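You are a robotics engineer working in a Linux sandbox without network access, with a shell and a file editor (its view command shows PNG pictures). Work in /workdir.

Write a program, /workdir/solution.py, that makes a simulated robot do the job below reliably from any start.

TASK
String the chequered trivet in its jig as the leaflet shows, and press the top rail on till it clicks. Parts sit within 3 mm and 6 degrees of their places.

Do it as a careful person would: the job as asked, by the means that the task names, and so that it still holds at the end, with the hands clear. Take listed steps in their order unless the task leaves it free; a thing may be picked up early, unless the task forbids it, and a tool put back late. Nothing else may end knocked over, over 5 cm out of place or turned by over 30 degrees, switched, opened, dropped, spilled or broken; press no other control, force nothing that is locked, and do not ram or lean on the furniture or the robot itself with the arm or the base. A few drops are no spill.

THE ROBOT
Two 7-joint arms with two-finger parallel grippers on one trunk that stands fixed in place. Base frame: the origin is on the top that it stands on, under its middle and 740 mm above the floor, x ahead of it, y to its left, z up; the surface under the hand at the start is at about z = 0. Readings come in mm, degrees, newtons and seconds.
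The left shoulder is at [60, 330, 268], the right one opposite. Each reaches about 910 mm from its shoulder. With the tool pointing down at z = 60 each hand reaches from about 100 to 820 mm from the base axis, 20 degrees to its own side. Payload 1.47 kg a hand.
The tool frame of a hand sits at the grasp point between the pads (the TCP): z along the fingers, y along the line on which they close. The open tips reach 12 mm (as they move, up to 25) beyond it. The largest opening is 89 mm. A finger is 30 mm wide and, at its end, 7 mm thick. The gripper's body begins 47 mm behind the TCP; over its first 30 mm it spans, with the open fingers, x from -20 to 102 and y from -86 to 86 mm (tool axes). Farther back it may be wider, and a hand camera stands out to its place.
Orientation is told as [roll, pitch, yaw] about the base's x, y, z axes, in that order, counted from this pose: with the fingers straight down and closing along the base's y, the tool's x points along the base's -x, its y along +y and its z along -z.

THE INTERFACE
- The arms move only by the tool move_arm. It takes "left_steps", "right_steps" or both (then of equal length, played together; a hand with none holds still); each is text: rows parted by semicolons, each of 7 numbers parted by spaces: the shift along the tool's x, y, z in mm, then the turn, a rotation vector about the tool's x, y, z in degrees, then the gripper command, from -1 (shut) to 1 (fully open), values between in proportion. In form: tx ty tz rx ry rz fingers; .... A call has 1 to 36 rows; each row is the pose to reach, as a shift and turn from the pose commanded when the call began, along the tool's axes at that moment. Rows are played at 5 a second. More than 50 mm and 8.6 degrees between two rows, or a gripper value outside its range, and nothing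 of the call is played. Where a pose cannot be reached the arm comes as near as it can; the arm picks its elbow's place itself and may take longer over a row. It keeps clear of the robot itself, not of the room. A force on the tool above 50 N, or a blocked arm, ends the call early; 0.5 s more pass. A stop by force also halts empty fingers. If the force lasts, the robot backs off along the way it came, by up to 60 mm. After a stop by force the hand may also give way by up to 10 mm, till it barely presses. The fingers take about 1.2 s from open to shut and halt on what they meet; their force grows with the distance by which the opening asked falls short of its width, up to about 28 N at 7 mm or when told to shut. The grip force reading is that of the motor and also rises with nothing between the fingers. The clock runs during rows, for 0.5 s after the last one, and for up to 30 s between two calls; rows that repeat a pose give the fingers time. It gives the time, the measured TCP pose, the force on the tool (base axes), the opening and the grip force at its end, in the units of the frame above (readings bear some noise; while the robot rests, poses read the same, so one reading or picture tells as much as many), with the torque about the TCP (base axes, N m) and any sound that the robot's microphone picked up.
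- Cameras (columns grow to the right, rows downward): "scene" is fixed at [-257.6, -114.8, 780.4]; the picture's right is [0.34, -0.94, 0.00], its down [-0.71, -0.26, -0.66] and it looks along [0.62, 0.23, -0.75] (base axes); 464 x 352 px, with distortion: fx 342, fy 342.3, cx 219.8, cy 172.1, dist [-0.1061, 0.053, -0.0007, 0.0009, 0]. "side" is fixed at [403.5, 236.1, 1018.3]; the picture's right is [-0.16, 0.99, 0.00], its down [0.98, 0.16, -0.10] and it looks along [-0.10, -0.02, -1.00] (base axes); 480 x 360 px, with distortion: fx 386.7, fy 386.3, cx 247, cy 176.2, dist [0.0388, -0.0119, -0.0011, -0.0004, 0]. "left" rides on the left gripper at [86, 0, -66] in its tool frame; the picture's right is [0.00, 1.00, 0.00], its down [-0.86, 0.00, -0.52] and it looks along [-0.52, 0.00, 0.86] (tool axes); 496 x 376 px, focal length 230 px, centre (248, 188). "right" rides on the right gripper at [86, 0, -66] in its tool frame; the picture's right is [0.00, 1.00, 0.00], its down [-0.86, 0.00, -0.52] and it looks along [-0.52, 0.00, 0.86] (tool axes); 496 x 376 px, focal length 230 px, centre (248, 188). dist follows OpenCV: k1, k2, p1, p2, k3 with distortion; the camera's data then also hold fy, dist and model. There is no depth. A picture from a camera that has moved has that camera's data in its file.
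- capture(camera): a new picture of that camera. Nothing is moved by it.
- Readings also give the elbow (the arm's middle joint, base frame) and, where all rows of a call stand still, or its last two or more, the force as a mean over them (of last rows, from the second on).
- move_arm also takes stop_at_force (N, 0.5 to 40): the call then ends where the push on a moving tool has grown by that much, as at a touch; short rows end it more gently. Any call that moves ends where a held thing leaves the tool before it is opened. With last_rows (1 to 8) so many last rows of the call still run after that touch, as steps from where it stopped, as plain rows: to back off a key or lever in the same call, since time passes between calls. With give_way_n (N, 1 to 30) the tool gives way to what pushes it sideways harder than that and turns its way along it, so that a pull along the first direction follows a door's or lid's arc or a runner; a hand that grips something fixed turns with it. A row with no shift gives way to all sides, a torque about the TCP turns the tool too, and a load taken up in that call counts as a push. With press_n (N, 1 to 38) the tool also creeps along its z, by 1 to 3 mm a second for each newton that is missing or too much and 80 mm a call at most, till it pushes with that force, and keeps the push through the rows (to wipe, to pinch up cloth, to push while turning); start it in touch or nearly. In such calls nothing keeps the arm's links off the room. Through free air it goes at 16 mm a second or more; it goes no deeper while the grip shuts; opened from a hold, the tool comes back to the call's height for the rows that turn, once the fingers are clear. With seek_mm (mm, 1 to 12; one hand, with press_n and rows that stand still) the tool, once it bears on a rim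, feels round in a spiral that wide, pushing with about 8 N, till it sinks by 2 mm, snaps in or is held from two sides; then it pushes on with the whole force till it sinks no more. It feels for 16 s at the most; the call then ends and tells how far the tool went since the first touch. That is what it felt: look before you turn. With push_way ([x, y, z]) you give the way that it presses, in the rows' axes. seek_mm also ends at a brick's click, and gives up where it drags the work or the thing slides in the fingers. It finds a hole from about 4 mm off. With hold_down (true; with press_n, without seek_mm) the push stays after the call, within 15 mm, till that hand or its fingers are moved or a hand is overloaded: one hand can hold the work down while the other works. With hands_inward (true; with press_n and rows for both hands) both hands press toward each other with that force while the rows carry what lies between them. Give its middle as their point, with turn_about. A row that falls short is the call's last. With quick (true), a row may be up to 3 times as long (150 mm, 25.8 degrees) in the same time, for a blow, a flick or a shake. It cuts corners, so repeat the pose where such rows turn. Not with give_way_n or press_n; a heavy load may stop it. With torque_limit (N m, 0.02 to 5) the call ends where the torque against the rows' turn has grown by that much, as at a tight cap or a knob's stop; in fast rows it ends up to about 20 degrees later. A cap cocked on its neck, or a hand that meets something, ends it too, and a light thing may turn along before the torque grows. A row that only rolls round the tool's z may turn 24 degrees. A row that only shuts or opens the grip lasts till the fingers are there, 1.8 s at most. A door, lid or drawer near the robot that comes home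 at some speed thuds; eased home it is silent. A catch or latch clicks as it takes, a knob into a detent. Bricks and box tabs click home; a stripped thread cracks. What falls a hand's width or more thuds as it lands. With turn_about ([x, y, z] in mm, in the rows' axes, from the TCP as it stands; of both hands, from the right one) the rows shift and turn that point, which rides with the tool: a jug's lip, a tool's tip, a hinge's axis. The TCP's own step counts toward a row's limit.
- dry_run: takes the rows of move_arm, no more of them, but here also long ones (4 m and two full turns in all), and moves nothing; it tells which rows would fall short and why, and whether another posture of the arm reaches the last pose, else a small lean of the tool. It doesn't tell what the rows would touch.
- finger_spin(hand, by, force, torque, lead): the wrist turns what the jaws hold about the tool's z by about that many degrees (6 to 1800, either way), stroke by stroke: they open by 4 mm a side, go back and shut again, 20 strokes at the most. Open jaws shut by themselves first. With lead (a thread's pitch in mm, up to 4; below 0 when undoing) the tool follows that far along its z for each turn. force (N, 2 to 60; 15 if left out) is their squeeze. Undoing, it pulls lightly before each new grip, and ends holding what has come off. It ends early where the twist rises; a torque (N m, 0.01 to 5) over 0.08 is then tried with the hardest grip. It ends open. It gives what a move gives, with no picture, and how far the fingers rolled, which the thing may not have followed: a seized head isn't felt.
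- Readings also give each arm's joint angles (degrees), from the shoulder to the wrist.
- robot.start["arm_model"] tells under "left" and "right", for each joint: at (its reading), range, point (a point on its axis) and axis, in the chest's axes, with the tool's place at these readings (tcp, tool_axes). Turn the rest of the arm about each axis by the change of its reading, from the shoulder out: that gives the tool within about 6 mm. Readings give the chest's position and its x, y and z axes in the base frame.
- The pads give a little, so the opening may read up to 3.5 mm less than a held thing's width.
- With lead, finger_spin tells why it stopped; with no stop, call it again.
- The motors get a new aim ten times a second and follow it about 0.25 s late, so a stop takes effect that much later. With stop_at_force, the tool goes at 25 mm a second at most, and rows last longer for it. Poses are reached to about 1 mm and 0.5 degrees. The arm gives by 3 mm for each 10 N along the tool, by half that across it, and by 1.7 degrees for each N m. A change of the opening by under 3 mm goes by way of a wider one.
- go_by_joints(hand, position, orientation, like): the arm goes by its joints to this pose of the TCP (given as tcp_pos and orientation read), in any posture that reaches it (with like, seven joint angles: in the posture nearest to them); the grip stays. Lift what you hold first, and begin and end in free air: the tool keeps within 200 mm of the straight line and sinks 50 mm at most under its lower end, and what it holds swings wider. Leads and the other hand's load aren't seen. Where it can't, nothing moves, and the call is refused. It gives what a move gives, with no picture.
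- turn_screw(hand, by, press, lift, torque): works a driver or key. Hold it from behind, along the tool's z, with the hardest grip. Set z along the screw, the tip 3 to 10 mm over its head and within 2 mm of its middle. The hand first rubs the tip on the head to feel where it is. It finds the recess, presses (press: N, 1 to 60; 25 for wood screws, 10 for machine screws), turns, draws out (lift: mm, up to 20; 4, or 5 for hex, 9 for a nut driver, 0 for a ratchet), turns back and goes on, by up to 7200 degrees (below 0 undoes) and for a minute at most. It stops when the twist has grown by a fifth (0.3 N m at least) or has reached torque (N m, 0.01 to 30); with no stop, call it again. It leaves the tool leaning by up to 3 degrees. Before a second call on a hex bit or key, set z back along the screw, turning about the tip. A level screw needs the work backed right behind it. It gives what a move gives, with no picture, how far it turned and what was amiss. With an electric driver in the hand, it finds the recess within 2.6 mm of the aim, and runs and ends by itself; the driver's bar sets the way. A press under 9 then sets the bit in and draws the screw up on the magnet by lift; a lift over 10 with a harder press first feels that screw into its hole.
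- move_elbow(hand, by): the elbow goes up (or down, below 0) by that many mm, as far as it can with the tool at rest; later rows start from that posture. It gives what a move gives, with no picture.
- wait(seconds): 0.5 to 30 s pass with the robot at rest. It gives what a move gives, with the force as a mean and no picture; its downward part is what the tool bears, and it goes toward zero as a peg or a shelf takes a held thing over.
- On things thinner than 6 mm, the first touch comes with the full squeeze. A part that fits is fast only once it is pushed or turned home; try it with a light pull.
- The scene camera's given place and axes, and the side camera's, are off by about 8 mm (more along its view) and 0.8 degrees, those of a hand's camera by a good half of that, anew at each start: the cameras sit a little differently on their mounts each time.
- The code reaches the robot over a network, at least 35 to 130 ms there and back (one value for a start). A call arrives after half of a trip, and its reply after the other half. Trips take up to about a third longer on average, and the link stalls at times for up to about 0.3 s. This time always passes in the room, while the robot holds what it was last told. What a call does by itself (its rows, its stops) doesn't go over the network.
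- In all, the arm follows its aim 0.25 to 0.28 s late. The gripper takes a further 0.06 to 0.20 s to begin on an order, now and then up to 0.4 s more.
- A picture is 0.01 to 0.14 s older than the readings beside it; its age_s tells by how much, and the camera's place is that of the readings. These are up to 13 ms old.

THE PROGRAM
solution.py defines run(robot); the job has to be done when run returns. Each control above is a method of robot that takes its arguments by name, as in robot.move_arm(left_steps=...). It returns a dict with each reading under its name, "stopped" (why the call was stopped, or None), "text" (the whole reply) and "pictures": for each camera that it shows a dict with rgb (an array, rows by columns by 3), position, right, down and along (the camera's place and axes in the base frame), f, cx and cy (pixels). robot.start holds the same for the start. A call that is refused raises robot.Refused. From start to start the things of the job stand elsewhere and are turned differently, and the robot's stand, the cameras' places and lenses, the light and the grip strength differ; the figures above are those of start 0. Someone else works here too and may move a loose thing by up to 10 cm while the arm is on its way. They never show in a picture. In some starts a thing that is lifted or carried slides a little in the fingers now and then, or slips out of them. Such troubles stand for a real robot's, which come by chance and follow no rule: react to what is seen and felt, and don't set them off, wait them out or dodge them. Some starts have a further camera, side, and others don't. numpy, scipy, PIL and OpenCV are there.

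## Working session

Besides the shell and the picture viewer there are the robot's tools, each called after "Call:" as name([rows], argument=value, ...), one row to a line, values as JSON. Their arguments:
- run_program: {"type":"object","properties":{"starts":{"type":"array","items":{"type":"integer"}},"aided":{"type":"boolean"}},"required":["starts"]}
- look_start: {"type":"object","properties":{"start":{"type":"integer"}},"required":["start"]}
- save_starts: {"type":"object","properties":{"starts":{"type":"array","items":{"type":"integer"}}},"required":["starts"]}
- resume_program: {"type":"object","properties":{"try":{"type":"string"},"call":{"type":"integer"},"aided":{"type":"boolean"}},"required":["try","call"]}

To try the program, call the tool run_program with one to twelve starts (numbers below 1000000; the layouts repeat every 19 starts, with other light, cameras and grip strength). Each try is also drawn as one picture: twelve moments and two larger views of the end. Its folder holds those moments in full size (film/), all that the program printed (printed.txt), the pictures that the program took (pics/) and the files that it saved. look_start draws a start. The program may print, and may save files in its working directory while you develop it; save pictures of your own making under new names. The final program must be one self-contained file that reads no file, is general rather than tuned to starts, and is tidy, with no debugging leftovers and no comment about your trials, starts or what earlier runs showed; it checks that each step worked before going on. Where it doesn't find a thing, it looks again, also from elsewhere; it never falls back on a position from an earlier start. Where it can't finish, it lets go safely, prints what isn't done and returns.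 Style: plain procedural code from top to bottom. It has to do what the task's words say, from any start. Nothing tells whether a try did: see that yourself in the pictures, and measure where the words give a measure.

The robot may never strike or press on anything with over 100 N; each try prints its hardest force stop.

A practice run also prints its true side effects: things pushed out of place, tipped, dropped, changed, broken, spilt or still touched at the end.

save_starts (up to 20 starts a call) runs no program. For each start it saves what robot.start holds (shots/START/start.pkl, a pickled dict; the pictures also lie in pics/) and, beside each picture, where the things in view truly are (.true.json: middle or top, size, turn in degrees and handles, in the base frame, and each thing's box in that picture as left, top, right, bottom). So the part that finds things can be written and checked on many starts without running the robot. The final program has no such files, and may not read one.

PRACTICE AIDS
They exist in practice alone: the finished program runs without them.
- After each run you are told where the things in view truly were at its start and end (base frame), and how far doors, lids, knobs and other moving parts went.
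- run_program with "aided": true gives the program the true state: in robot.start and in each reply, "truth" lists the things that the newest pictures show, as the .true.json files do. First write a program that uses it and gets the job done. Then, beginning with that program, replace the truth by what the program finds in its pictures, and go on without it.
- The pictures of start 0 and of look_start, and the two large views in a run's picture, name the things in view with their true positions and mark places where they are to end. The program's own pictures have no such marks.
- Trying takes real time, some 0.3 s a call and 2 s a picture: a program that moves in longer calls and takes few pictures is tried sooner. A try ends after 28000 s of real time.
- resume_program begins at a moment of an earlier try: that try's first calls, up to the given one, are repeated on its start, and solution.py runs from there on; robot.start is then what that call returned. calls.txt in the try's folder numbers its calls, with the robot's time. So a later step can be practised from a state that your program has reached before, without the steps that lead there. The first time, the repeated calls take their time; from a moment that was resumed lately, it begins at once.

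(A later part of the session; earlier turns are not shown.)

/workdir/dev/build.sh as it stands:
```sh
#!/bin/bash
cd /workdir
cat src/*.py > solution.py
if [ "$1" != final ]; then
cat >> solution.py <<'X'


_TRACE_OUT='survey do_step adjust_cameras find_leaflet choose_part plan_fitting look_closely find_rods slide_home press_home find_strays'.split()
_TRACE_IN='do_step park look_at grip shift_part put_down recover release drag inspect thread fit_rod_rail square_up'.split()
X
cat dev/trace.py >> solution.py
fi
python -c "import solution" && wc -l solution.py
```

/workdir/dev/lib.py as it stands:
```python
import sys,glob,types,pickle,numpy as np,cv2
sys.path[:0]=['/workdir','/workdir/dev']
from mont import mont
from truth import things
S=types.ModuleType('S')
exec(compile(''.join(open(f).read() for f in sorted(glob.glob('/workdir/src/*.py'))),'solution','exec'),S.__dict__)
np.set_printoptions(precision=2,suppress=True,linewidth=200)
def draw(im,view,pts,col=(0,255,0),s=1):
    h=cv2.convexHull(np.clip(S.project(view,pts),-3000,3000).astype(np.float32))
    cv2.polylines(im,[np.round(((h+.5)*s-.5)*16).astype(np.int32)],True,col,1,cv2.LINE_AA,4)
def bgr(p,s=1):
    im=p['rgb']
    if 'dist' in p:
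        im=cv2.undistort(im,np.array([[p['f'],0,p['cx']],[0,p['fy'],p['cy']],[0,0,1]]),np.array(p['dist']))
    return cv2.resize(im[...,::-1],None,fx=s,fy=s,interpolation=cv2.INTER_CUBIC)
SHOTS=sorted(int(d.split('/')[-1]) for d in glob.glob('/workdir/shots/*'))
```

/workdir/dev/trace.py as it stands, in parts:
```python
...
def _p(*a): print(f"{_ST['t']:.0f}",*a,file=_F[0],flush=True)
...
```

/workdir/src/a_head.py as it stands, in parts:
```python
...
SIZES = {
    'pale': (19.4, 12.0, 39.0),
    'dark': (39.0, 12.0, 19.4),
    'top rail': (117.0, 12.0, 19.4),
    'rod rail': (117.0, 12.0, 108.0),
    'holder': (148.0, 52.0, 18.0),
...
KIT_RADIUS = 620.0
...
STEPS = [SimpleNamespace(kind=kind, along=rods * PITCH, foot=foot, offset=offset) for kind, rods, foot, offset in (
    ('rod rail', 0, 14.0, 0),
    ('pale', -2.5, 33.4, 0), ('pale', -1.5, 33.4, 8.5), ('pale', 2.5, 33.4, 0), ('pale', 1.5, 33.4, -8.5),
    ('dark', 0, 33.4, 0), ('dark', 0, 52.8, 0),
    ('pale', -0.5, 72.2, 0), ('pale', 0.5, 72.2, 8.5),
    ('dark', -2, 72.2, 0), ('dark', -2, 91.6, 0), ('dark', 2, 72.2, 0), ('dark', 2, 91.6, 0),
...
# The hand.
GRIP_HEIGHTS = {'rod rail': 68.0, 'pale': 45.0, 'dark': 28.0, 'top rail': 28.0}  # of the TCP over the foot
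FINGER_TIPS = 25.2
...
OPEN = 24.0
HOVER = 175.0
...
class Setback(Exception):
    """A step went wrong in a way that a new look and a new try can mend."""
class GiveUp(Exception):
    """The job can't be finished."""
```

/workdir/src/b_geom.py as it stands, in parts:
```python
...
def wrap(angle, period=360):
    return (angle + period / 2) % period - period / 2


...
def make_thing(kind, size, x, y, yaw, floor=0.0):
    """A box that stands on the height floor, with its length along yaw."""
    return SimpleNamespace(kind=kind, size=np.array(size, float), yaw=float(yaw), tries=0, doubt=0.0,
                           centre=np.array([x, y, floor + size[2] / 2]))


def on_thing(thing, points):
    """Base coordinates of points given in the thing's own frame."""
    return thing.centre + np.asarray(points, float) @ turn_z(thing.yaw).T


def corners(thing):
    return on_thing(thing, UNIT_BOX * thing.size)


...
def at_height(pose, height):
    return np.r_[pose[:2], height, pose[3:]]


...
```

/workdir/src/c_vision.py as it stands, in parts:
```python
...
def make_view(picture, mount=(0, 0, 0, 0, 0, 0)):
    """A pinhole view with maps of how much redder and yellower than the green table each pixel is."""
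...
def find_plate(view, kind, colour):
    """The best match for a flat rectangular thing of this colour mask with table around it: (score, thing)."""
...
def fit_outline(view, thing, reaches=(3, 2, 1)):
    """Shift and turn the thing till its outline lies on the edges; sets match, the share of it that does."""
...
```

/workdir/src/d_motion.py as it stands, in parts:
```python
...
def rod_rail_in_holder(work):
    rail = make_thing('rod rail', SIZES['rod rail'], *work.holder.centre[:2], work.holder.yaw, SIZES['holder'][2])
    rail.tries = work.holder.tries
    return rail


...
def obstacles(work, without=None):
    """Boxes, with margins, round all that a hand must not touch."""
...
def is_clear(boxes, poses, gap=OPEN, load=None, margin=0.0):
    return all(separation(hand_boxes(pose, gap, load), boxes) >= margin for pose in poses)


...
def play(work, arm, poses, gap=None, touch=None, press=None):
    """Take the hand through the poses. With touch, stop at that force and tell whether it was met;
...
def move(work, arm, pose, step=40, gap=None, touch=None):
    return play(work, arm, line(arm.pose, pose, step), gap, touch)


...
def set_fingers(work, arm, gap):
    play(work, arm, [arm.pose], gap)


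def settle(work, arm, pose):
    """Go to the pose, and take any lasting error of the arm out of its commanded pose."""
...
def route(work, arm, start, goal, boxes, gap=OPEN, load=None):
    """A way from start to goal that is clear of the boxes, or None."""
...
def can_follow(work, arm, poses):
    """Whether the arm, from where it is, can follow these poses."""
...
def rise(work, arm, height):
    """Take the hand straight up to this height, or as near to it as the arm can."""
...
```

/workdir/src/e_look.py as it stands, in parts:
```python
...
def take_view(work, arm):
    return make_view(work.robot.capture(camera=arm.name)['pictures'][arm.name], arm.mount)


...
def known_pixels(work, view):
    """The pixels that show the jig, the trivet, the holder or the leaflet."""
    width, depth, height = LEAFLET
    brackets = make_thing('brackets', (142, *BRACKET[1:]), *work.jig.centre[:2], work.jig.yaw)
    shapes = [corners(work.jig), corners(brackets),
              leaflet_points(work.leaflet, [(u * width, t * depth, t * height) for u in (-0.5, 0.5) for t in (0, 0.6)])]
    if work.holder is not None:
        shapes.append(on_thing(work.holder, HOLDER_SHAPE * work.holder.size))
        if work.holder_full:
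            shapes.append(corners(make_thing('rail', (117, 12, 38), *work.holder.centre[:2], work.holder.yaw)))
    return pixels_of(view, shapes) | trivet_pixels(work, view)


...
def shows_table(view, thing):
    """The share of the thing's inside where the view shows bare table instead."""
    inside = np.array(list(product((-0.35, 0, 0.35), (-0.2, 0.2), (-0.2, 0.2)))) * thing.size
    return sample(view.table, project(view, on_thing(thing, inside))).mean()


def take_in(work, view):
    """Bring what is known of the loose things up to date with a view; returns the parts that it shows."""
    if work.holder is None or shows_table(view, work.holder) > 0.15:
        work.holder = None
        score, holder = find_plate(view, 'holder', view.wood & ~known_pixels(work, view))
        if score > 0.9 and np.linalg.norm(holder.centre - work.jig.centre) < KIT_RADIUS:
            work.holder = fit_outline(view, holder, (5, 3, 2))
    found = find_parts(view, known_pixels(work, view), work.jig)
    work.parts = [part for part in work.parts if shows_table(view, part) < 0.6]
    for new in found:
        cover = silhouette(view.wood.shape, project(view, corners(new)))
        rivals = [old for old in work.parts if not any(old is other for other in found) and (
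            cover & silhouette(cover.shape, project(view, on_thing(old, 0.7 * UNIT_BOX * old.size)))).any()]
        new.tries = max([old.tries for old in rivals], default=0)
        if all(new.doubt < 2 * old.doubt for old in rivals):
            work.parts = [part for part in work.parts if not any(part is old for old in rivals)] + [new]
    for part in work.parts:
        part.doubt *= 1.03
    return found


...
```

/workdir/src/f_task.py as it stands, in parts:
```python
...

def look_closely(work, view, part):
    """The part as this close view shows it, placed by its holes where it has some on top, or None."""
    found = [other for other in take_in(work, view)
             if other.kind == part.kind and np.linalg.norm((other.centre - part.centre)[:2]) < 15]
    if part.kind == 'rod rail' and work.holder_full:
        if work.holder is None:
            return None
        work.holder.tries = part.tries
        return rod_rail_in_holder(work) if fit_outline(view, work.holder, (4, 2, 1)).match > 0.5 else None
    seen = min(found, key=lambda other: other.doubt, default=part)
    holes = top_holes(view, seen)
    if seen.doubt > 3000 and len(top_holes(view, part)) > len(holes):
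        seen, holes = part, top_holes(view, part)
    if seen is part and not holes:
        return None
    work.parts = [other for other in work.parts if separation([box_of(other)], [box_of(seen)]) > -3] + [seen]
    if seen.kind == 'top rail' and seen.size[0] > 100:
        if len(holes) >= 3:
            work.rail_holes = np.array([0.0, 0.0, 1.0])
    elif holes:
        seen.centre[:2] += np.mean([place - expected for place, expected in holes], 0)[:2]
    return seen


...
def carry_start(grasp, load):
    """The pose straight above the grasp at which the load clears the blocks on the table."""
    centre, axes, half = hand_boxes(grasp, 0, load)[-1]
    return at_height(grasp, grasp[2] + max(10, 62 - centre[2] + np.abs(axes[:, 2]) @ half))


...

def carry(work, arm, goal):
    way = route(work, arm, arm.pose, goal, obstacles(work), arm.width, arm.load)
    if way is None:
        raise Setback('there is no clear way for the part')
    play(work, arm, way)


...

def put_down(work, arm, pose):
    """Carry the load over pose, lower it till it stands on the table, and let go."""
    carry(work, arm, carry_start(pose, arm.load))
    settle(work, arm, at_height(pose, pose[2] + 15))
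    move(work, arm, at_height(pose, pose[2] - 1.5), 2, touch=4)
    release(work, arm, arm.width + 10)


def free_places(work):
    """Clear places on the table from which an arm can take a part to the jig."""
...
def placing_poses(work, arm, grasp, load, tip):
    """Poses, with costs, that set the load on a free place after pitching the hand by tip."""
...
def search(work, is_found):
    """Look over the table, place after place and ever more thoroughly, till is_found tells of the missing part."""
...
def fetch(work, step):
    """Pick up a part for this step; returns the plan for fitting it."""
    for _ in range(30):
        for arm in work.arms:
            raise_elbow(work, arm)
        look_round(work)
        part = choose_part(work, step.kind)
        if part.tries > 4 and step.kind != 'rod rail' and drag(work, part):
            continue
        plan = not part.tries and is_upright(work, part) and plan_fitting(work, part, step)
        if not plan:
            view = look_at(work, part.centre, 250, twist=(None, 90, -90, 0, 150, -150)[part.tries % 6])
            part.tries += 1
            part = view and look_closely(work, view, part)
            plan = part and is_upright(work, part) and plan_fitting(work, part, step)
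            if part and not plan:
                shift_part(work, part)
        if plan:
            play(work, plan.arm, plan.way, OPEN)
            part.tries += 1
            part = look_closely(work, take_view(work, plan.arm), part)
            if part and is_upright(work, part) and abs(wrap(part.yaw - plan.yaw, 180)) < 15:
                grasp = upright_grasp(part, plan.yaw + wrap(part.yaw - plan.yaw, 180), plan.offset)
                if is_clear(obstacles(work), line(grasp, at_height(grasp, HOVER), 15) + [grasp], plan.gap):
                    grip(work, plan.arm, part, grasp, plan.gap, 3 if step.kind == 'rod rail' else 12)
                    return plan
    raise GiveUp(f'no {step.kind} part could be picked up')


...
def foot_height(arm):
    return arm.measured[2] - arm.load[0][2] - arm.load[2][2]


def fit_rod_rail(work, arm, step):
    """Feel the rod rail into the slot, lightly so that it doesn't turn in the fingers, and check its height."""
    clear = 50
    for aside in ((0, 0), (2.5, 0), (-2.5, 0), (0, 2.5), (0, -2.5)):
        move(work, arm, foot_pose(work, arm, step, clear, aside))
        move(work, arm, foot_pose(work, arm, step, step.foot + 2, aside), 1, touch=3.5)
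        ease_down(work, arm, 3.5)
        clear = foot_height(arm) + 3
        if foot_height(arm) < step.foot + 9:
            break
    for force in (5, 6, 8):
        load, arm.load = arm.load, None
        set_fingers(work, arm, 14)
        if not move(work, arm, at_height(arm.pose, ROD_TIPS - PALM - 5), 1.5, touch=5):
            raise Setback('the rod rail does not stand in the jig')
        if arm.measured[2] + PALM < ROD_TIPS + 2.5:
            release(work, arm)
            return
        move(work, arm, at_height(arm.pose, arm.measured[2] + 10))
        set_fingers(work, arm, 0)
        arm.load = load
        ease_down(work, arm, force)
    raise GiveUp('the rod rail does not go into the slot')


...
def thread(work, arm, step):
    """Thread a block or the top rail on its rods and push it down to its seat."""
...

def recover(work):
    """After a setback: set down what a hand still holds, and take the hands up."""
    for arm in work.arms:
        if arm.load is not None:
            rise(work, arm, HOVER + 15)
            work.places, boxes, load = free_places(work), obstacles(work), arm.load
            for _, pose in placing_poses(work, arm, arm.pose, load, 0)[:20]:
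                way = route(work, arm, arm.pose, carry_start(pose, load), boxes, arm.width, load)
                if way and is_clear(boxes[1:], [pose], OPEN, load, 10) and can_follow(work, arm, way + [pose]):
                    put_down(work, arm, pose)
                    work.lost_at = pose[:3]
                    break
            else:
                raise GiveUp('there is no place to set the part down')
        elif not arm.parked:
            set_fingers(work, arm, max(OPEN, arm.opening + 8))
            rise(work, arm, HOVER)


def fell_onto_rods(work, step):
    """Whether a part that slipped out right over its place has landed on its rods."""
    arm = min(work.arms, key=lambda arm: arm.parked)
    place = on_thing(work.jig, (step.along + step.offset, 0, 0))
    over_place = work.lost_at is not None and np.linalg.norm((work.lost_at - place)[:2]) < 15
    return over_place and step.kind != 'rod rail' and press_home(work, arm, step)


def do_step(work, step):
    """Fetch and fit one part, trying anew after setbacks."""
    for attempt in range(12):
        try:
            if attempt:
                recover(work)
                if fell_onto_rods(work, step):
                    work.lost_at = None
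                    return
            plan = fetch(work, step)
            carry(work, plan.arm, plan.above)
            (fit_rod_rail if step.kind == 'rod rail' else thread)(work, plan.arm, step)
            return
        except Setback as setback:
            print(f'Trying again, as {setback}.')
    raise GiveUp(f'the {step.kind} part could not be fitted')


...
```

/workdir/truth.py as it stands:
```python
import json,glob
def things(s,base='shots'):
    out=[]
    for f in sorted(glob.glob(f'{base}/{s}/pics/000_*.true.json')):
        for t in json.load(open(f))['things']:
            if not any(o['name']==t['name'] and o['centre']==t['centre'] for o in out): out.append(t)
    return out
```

```bash
cd /workdir && cat runs/023_start200/pics/010_right.json; cat > dev/t_holder.py <<'E'
from lib import *
import json,re,os
def load(png):
    j=json.load(open(png[:-4]+'.json')); j['rgb']=cv2.imread(png)[...,::-1].copy(); return j
def work_of(run):
    t=open(run+'/out.txt').read()
    m=re.search(r'jig <jig \[(\S+) (\S+) \S+\].*?> (\S+) leaflet \[(\S+) (\S+) (\S+)\]',t); v=list(map(float,m.groups()))
    mm=re.findall(r'adjust_cameras \(\d+\) = \((\{.*\})',t)[-1]
    mounts={k:np.array(list(map(float,x.split()))) for k,x in re.findall(r'(\w+):\[(.*?)\]',mm)}
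    w=S.SimpleNamespace(jig=S.make_thing('jig',S.SIZES['jig'],v[0],v[1],v[2]),leaflet=np.array(v[3:]),holder=None,holder_full=True,parts=[],done=0)
    return w,mounts
if __name__=='__main__':
  for run in sys.argv[1:]:
    w,mounts=work_of(run); out=[]
    for png in [p for p in sorted(glob.glob(run+'/pics/*.png')) if '/000_' not in p][:11]:
        name=png.split('_')[-1][:-4]
        if name not in mounts: continue
        view=S.make_view(load(png),mounts[name])
        sc,h=S.find_plate(view,'holder',view.wood&~S.known_pixels(w,view))
        if sc>0.7:
            S.fit_outline(view,h,(5,3,2)); out.append(f'{sc:.2f}/{h.match:.2f}@{h.centre[0]:.0f},{h.centre[1]:.0f}')
    print(run[5:],*out)
E
cd dev && python t_holder.py $(ls -d ../runs/023_start* ../runs/021_start*)
```

```text
{"position": [330.2, -217.0, 437.6], "right": [0.9182, 0.396, -0.0013], "down": [0.3888, -0.9008, 0.1932], "along": [0.0754, -0.1779, -0.9811], "f": 230.5, "cx": 248.0, "cy": 188.0, "age_s": 0.028}ns/021_start0 1.16/0.94@524,175 0.77/0.17@497,161 1.18/0.77@525,174 0.80/0.36@524,175 0.81/0.34@-158,-522 1.16/0.64@524,174 1.07/0.70@525,175 1.11/0.86@524,174
ns/021_start12 0.79/0.00@466,-488 0.91/0.17@463,-503 0.78/0.31@325,577 1.07/0.76@325,576
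ns/021_start13 1.19/0.97@420,248 1.14/0.60@419,248 0.91/0.09@-118,-227 0.86/0.50@420,250 1.13/0.56@421,251 1.08/0.87@419,247
ns/021_start14 1.14/0.90@356,150 1.06/0.53@357,153 1.17/0.70@357,153 0.87/0.21@-87,-560 1.03/0.52@357,152 1.16/0.65@357,152 1.10/0.85@356,151
ns/021_start15 1.17/0.94@441,185 1.19/0.64@442,186 0.82/0.29@-86,-506 0.81/0.48@443,185 1.16/0.82@443,186 1.10/0.84@442,185
ns/021_start16 1.15/0.84@471,97 0.80/0.56@473,99 0.76/0.23@-86,-452 0.73/0.46@471,97 1.13/0.82@470,97
ns/021_start18 1.17/0.90@438,147 1.12/0.69@436,148 1.15/0.81@437,148 1.15/0.64@437,147 0.86/0.07@-87,-220 1.15/0.78@436,148 1.15/0.78@437,149 1.12/0.88@436,147
ns/021_start2 1.18/0.91@432,190 1.18/0.83@432,191 0.86/0.48@432,192 1.01/0.54@432,192 0.83/0.27@-85,-211 1.06/0.50@432,191 1.20/0.80@432,193 1.14/0.70@431,190
ns/021_start7 1.20/0.83@401,209 1.16/0.65@402,209 0.79/0.43@403,211 0.76/0.07@-109,-224 1.14/0.56@402,211 1.14/0.58@403,213 1.18/0.74@400,209
ns/021_start8 1.19/0.93@414,164 1.19/0.81@412,165 1.15/0.59@412,165 1.13/0.66@412,165 0.76/0.00@-120,-224 1.19/0.84@412,167 1.20/0.82@412,166 1.15/0.84@412,165
ns/021_start9 1.17/0.88@332,140 1.07/0.72@333,142 1.07/0.80@333,141 0.85/0.28@-137,-512 1.06/0.70@332,140 1.05/0.64@333,141 1.11/0.81@332,140
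ns/023_start194 1.16/0.79@329,171 1.05/0.64@329,173 0.87/0.50@328,173 0.84/0.25@-137,-509 0.87/0.52@329,172 0.80/0.48@329,172 0.81/0.46@328,173 1.11/0.79@329,171
ns/023_start195 1.17/0.95@451,155 1.19/0.66@452,157 0.93/0.54@453,157 0.84/0.49@453,157 0.96/0.26@-85,-493 0.94/0.55@452,156 0.79/0.48@451,155 1.19/0.78@453,155 1.11/0.85@452,157
ns/023_start196 1.13/0.47@386,268 1.15/0.89@387,270 1.15/0.95@385,270 0.82/0.47@387,270 0.99/0.66@387,269 1.12/0.85@386,270 1.09/0.87@386,269
ns/023_start197 1.20/0.89@401,209 1.14/0.57@401,211 0.73/0.41@402,211 1.01/0.49@402,212 1.19/0.81@401,211 1.15/0.80@401,210
ns/023_start198 1.20/0.92@413,164 1.20/0.72@413,165 1.20/0.78@414,166 1.13/0.63@413,165 0.78/0.07@-120,-258 1.19/0.82@412,164 1.20/0.85@413,165 1.14/0.85@412,164
ns/023_start199 1.15/0.94@333,143 1.13/0.69@332,142 0.77/0.42@332,142 0.79/0.26@-135,-516 1.12/0.64@333,142 1.08/0.61@333,142 0.95/0.64@334,143 1.13/0.88@333,141
ns/023_start200 0.95/0.02@-82,-237 1.20/0.86@436,223 1.20/0.88@436,222 1.18/0.93@435,220 1.20/0.81@436,221 1.17/0.75@436,221 1.08/0.64@436,220
ns/023_start201 1.16/0.93@434,198 1.19/0.79@434,200 0.96/0.50@434,199 1.03/0.57@434,198 0.88/0.40@-86,-215 1.07/0.54@434,198 1.17/0.86@435,199 1.12/0.79@434,197
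ns/023_start202 0.77/0.02@467,-467 0.90/0.10@471,-479 0.77/0.44@324,575 1.05/0.72@325,574
ns/023_start203 1.19/0.96@418,248 1.14/0.59@420,249 0.73/0.43@419,248 0.98/0.53@421,249 1.17/0.70@421,250 1.11/0.67@418,249
```

```bash
cd /workdir && cat > solution.py <<'E'
def run(robot):
    def show(tag,r): print(tag,r['time_s'],r['left_tcp_pos'],r['left_wrist_force'],r['left_wrist_torque'],r['left_finger_gap'],r['left_finger_force'],r['stopped'],r.get('heard'))
    for _ in range(3): show('w',robot.wait(seconds=0.5))
    show('lift',robot.move_arm(left_steps='0 0 -6 0 0 0 -1;0 0 -12 0 0 0 -1;0 0 -28 0 0 0 -1;0 0 -44 0 0 0 -1'))
    robot.capture(camera='left')
    for _ in range(8): show('w',robot.wait(seconds=0.5))
    for _ in range(3): show('w1',robot.wait(seconds=1))
    for _ in range(3): show('w2',robot.wait(seconds=2))
    robot.capture(camera='left')
    r=robot.move_arm(left_steps='0 0 -2 0 0 0 -1;0 0 -4 0 0 0 -1;0 0 -4 0 0 0 -1;0 0 -4 0 0 0 -1;0 0 -4 0 0 0 -1')
    show('still',r); print(r['text'])
    for _ in range(4):
        show('up',robot.move_arm(left_steps='0 0 -10 0 0 0 -1;0 0 -10 0 0 0 -1;0 0 -10 0 0 0 -1;0 0 -10 0 0 0 -1'))
    robot.capture(camera='left')
E
```

```text
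(no output)
```

Call:
resume_program(try="023_start203", call=54)

```text
start 203: the program ran to its end; ended at 120 s after 26 calls; force stops 0; side effects: tv comb is still touched; picture: runs/024_start203/film.png
truly, at the start (base frame, mm): rod rail middle [419.0, 248.0, 72.0], turned -97.0 degrees; large pale block middle [417.0, 45.0, 19.0], turned -121.0 degrees; large dark block middle [292.0, -280.0, 10.0], turned 32.0 degrees; large pale block middle [268.0, 141.0, 19.0], turned 20.0 degrees; large dark block middle [432.0, -111.0, 10.0], turned 56.0 degrees; large pale block middle [432.0, 394.0, 19.0], turned -78.0 degrees; large dark block middle [340.0, -76.0, 10.0], turned -24.0 degrees; large pale block middle [222.0, 240.0, 19.0], turned -45.0 degrees; large dark block middle [376.0, -18.0, 10.0], turned -118.0 degrees; large pale block middle [198.0, 292.0, 19.0], turned -140.0 degrees; large dark block middle [331.0, -186.0, 10.0], turned 94.0 degrees; large pale block middle [161.0, 52.0, 19.0], turned -84.0 degrees; large dark block middle [507.0, -276.0, 10.0], turned 6.0 degrees; top rail middle [168.0, -221.0, 10.0], turned 44.0 degrees; trivet leaflet middle [569.0, -10.0, 133.0], turned -90.0 degrees; rail holder middle [419.0, 248.0, 13.0], turned -97.0 degrees
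truly, at the end (base frame, mm): rod rail middle [419.0, 249.0, 115.0], turned -97.0 degrees; large pale block middle [417.0, 45.0, 19.0], turned -121.0 degrees; large dark block middle [292.0, -280.0, 10.0], turned 32.0 degrees; large pale block middle [268.0, 141.0, 19.0], turned 20.0 degrees; large dark block middle [432.0, -111.0, 10.0], turned 56.0 degrees; large pale block middle [432.0, 394.0, 19.0], turned -78.0 degrees; large dark block middle [340.0, -76.0, 10.0], turned -24.0 degrees; large pale block middle [222.0, 240.0, 19.0], turned -45.0 degrees; large dark block middle [376.0, -18.0, 10.0], turned -118.0 degrees; large pale block middle [198.0, 292.0, 19.0], turned -140.0 degrees; large dark block middle [331.0, -186.0, 10.0], turned 94.0 degrees; large pale block middle [161.0, 52.0, 19.0], turned -84.0 degrees; large dark block middle [507.0, -276.0, 10.0], turned 6.0 degrees; top rail middle [168.0, -221.0, 10.0], turned 44.0 degrees; rail holder middle [419.0, 248.0, 13.0], turned -97.0 degrees; trivet leaflet middle [569.0, -10.0, 133.0], turned -90.0 degrees
1] 2.7 5.8 None None
w 92.3 [418.3, 248.1, 131.2] [-0.2, -1.0, 1.3] [0.0, -0.05, 0.02] 2.7 24.7 None None
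w 93.4 [418.2, 248.1, 131.2] [-0.1, -0.4, 0.4] [0.01, -0.02, 0.0] 2.7 24.5 None None
w 94.5 [418.2, 248.1, 131.2] [1.0, 0.5, 0.9] [-0.01, 0.0, 0.0] 2.7 25.4 None None
w 95.6 [418.2, 248.1, 131.2] [0.2, -0.1, 0.5] [0.02, 0.0, 0.05] 2.7 24.2 None None
w 96.7 [418.2, 248.1, 131.2] [1.1, -0.3, 1.0] [0.02, 0.01, -0.01] 2.7 25.2 None None
w 97.8 [418.2, 248.1, 131.2] [0.4, -0.2, 0.7] [0.0, -0.02, 0.02] 2.7 25.0 None None
w 98.9 [418.2, 248.1, 131.2] [-0.2, -0.5, 0.7] [-0.02, -0.01, 0.02] 2.7 24.3 None None
w 100.0 [418.2, 248.1, 131.2] [0.8, -1.1, -0.1] [0.04, -0.04, -0.01] 2.7 24.9 None None
w1 101.6 [418.2, 248.1, 131.2] [-0.3, -0.2, 1.5] [-0.01, 0.0, -0.01] 2.7 24.8 None None
w1 103.2 [418.2, 248.1, 131.2] [-0.3, -0.2, 0.6] [-0.03, 0.01, 0.01] 2.7 24.7 None None
w1 104.7 [418.2, 248.1, 131.2] [1.3, -0.1, 0.7] [-0.04, 0.0, 0.02] 2.7 25.0 None None
w2 107.3 [418.2, 248.1, 131.2] [0.0, 0.1, 1.2] [-0.05, -0.03, 0.02] 2.7 24.4 None None
w2 109.9 [418.2, 248.1, 131.2] [0.7, -0.2, 0.7] [-0.04, -0.01, -0.03] 2.7 24.7 None None
w2 112.5 [418.2, 248.1, 131.2] [-0.2, -0.1, 1.0] [0.01, -0.02, 0.04] 2.7 25.0 None None
still 114.2 [418.8, 248.5, 134.2] [0.7, 0.3, -1.1] [0.02, 0.0, 0.05] 2.7 25.2 None None
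time_s: 114.2
left_tcp_pos: [418.8, 248.5, 134.2]
left_orientation: [-0.1, 0.0, -96.6]
left_wrist_force: [0.7, 0.3, -1.1]
left_mean force: [0.04, 0.11, -0.3]
left_wrist_torque: [0.02, 0.0, 0.05]
left_finger_gap: 2.7
left_finger_force: 25.2
left_joint angles: [0.8, -11.7, 12.0, 145.8, 3.3, 45.7, 93.6]
left_elbow: [52.8, 317.5, 564.9]
right_tcp_pos: [425.2, -540.0, 332.5]
right_orientation: [0.1, 0.0, 60.2]
right_wrist_force: [0.5, 0.5, -0.9]
right_mean force: [0.42, -0.04, 0.03]
right_wrist_torque: [-0.01, 0.03, 0.02]
right_finger_gap: 24.0
right_finger_force: 0.1
right_joint angles: [-18.2, -11.4, -10.5, 111.7, -2.1, 79.6, 91.7]
right_elbow: [48.6, -335.7, 564.6]
left joints allow a turn about the tool's z of: [280.0, -80.0]
chest position: [0.1, -0.0, 267.9]
chest axes: [[1.0, 0.0, 0.0], [0.0, 1.0, 0.0], [0.0, 0.0, 1.0]]
up 115.6 [419.2, 248.7, 143.6] [0.1, -0.6, 0.0] [0.01, -0.03, -0.01] 2.7 25.0 None None
up 117.0 [418.4, 249.6, 153.4] [-0.7, -0.6, -0.9] [0.0, 0.05, 0.03] 2.7 25.1 None None
up 118.4 [418.0, 248.6, 164.1] [-0.5, 0.2, -0.9] [-0.04, 0.01, -0.04] 2.7 25.1 None None
up 119.8 [419.0, 248.6, 173.6] [0.1, 0.0, -1.1] [0.05, -0.03, -0.04] 2.7 25.3 None None
```

```bash
cd /workdir && head -6 runs/024_start203/printed.txt; P=runs/024_start203/pics; ls $P/*.png | tail -5;  python dev/mont.py $(ls $P/*_left.png | tail -3) -s 1.3 -c 3 -g 0.7 --crop 100 0 400 376
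```

```text
w 87.6 [418.8, 248.8, 85.8] [0.8, 0.5, -0.6] [0.01, 0.0, -0.02] 2.7 25.0 None None
w 88.7 [418.8, 248.8, 85.8] [-0.8, -0.3, -0.3] [0.0, 0.01, -0.02] 2.7 25.2 None None
w 89.8 [418.8, 248.8, 85.8] [0.0, 0.2, 0.6] [0.05, 0.0, 0.0] 2.7 24.7 None None
lift 91.2 [418.4, 248.1, 131.3] [0.3, 0.2, -0.3] [-0.02, 0.02, 0.01] 2.7 5.8 None None
w 92.3 [418.3, 248.1, 131.2] [-0.2, -1.0, 1.3] [0.0, -0.05, 0.02] 2.7 24.7 None None
w 93.4 [418.2, 248.1, 131.2] [-0.1, -0.4, 0.4] [0.01, -0.02, 0.0] 2.7 24.5 None None
runs/024_start203/pics/074_left.png
runs/024_start203/pics/092_left.png
runs/024_start203/pics/099_left.png
```

View /workdir/v/m.png

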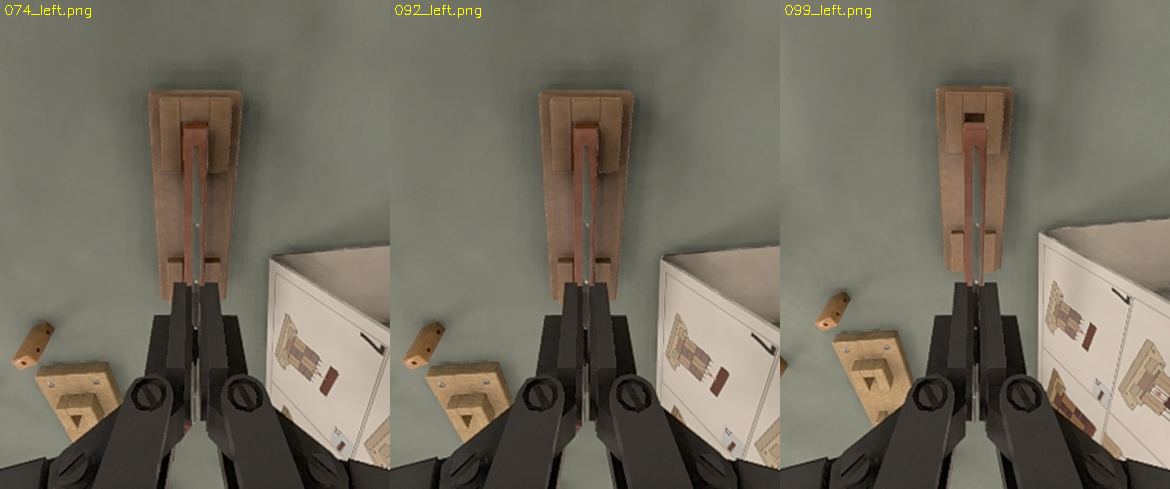

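```bash
cd /workdir && python - <<'E'
def sub(p,a,b):
    s=open(p).read(); assert s.count(a)==1,(p,a,s.count(a)); open(p,'w').write(s.replace(a,b))
F,E_,C,A='src/f_task.py','src/e_look.py','src/c_vision.py','src/a_head.py'
sub(A,"{'rod rail': 68.0,","{'rod rail': 65.0,")
# holder
sub(E_,'''        work.holder = None
        score, holder = find_plate(view, 'holder', view.wood & ~known_pixels(work, view))
        if score > 0.9 and np.linalg.norm(holder.centre - work.jig.centre) < KIT_RADIUS:
            work.holder = fit_outline(view, holder, (5, 3, 2))
''','''        work.holder = None
        score, holder = find_plate(view, 'holder', view.wood & ~known_pixels(work, view))
        near = np.linalg.norm(holder.centre - work.jig.centre) < KIT_RADIUS
        if score > 0.9 and near and fit_outline(view, holder, (5, 3, 2)).match > 0.4:
            work.holder = holder
''')
sub(E_,"work.parts = [part for part in work.parts if shows_table(view, part) < 0.6]",
       "work.parts = [part for part in work.parts if part.kind == 'rod rail' or shows_table(view, part) < 0.6]")
sub(E_,'''    if work.holder is not None:
        shapes.append(on_thing''','''    shapes += [corners(part) for part in work.parts if part.kind == 'rod rail']
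    if work.holder is not None:
        shapes.append(on_thing''')
sub(E_,'''the holder or the leaflet."""''','''the rod rail, its holder or the leaflet."""''')
sub(F,'''def look_closely(work, view, part):
    """The part as this close view shows it, placed by its holes where it has some on top, or None."""
    found = [other for other in take_in(work, view)
             if other.kind == part.kind and np.linalg.norm((other.centre - part.centre)[:2]) < 15]
    if part.kind == 'rod rail' and work.holder_full:
        if work.holder is None:
            return None
        work.holder.tries = part.tries
        return rod_rail_in_holder(work) if fit_outline(view, work.holder, (4, 2, 1)).match > 0.5 else None
''','''def look_at_rod_rail(work, view, rail):
    """The rod rail as this close view shows it, in its holder or standing on the table in line with rail, or None."""
    if work.holder_full:
        take_in(work, view)
        if work.holder is None or fit_outline(view, work.holder, (4, 2, 1)).match < 0.5:
            work.holder = None
            return None
        work.holder.tries = rail.tries
        return rod_rail_in_holder(work)
    foot = max((fit_outline(view, make_thing('foot', SIZES['top rail'], *place[:2], rail.yaw))
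                for place in on_thing(rail, np.outer(range(-50, 51, 4), [1, 0, 0]))), key=lambda foot: foot.match)
    if foot.match < 0.5:
        return None
    rail.centre[:2], rail.yaw = foot.centre[:2], foot.yaw
    return rail


def look_closely(work, view, part):
    """The part as this close view shows it, placed by its holes where it has some on top, or None."""
    if part.kind == 'rod rail':
        return look_at_rod_rail(work, view, part)
    found = [other for other in take_in(work, view)
             if other.kind == part.kind and np.linalg.norm((other.centre - part.centre)[:2]) < 15]
''')
sub(F,'''def carry(work, arm, goal):
    way = route(work, arm, arm.pose, goal, obstacles(work), arm.width, arm.load)
    if way is None:
        raise Setback('there is no clear way for the part')
    play(work, arm, way)
''','''def carry_way(work, arm, goal):
    way = route(work, arm, arm.pose, goal, obstacles(work), arm.width, arm.load)
    if way is None:
        raise Setback('there is no clear way for the part')
    return way
''')
sub(F,'''def put_down(work, arm, pose):
    """Carry the load over pose, lower it till it stands on the table, and let go."""
    carry(work, arm, carry_start(pose, arm.load))
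    settle(work, arm, at_height(pose, pose[2] + 15))
    move(work, arm, at_height(pose, pose[2] - 1.5), 2, touch=4)
''','''def put_down(work, arm, pose, slack=0.0):
    """Carry the load over pose, lower it till it stands on the table, up to slack farther down, and let go."""
    play(work, arm, carry_way(work, arm, carry_start(pose, arm.load)))
    settle(work, arm, at_height(pose, pose[2] + 15))
    move(work, arm, at_height(pose, pose[2] - slack - 1.5), 2, touch=4)
''')
sub(F,"            if part and not plan:\n","            if part and not plan and step.kind != 'rod rail':\n")
sub(F,'''def fit_rod_rail(work, arm, step):
    """Feel the rod rail into the slot, lightly so that it doesn't turn in the fingers, and check its height."""
    clear = 50
''','''def carry_rod_rail(work, arm, goal):
    """Carry the rod rail slowly and ever lower: if it slips, its rods stay between the fingers and the hand feels it."""
    way = np.array([arm.pose] + carry_way(work, arm, goal))
    way[:, 2] -= np.linspace(5, 14, len(way))
    if play(work, arm, way, touch=3.5):
        arm.pose = arm.measured
        raise Setback('the rod rail has slid in the fingers')


def fit_rod_rail(work, arm, step):
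    """Feel the rod rail into the slot, lightly so that it doesn't turn in the fingers, and check its height."""
    clear = foot_height(arm)
''')
sub(F,"    raise GiveUp('the rod rail does not go into the slot')","    raise Setback('the rod rail does not go into the slot')")
s=open(F).read()
old=s[s.index('def recover(work):'):s.index('def fell_onto_rods(')]
new='''def set_aside(work, arm, slack=0.0):
    """Stand the load, which may have slid by up to slack in the fingers, on a free place."""
    centre, axes, half = arm.load
    arm.load = load = (centre + [0, 0, slack / 2], axes, half + [slack / 2, 0, slack / 2])
    rise(work, arm, HOVER + 15)
    work.places, boxes = free_places(work), obstacles(work)
    poses = (pose for _, pose in placing_poses(work, arm, arm.pose, load, 0) if is_clear(boxes[1:], [pose], OPEN, load, 10))
    for pose in islice(poses, 20):
        way = route(work, arm, arm.pose, carry_start(pose, load), boxes, arm.width, load)
        if way and can_follow(work, arm, way + [pose, at_height(pose, pose[2] - slack)]):
            put_down(work, arm, pose, slack)
            return
    raise GiveUp('there is no place to set the part down')


def recover(work):
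    """After a setback: set down what a hand still holds, and take the hands up."""
    for arm in work.arms:
        if arm.load is not None and not work.done:
            set_aside(work, arm, 70)
            work.parts.append(make_thing('rod rail', SIZES['rod rail'], *arm.pose[:2], arm.pose[5]))
            look_at_rod_rail(work, take_view(work, arm), work.parts[-1])
        elif arm.load is not None:
            set_aside(work, arm)
            work.lost_at = arm.pose[:3]
        elif not arm.parked:
            set_fingers(work, arm, max(OPEN, arm.opening + 8))
            rise(work, arm, HOVER)


'''
sub(F,old,new)
sub(F,'''            carry(work, plan.arm, plan.above)
            (fit_rod_rail if step.kind == 'rod rail' else thread)(work, plan.arm, step)
''','''            if step.kind == 'rod rail':
                carry_rod_rail(work, plan.arm, plan.above)
                fit_rod_rail(work, plan.arm, step)
            else:
                play(work, plan.arm, carry_way(work, plan.arm, plan.above))
                thread(work, plan.arm, step)
''')
sub(F,'''    poses = (pose for _, pose in placing_poses(work, arm, arm.pose, load, 0) if is_clear(boxes[1:], [pose], OPEN, load, 10))
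''','''    poses = (pose for _, pose in placing_poses(work, arm, arm.pose, load, 0)
             if is_clear(boxes[1:], [pose], OPEN, load, 10))
''')
sub(F,'''"""Carry the rod rail slowly and ever lower: if it slips, its rods stay between the fingers and the hand feels it."""''','''"""Carry the rod rail low and sinking: if it slips, its rods stay between the fingers and its landing is felt."""''')
E
awk 'length>120{print FILENAME": "FNR": "length}' src/*.py; grep -n "carry(" src/*.py
sed -i "s/thread fit_rod_rail square_up'/thread fit_rod_rail square_up carry_rod_rail set_aside'/; s/press_home find_strays'/press_home find_strays look_at_rod_rail'/" dev/build.sh
cat > dev/exp_rod.py <<'E'

# ---- experiment: loosen the fingers for a moment while the rod rail is carried; stop after the first step
del STEPS[1:]
square_up=lambda work: None
_rows_for=rows_for; _crr=carry_rod_rail; _loose=[None]; _n=[0]
def rows_for(arm, poses, gap):
    if _loose[0] is None: return _rows_for(arm, poses, gap)
    t,_loose[0]=_loose[0],None
    poses=list(poses); k=min(int(t*len(poses)),len(poses)-1)
    a=poses[k-1] if k else arm.pose
    poses[k:k]=[a+(np.r_[(poses[k]-a)[:3],wrap((poses[k]-a)[3:])])*f for f in (0.15,0.3)]
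    (key,text),=_rows_for(arm,poses[:36],gap).items()
    rows=[r.split() for r in text.split(';')]
    for j in (k,k+1): rows[j][6]='%.3f'%(6.5/44.4-1)
    _p('LOOSE',k,len(rows))
    return {key:';'.join(' '.join(r) for r in rows)}
def carry_rod_rail(work, arm, goal):
    _n[0]+=1
    if _n[0]<=_SLIPS: _loose[0]=np.random.default_rng(int(abs(work.jig.centre[1])*1000)+_n[0]).random()
    _crr(work,arm,goal)
_SLIPS=2
E
dev/build.sh && cat dev/exp_rod.py >> solution.py && python -c "import solution"
```

```text
1477 solution.py
```

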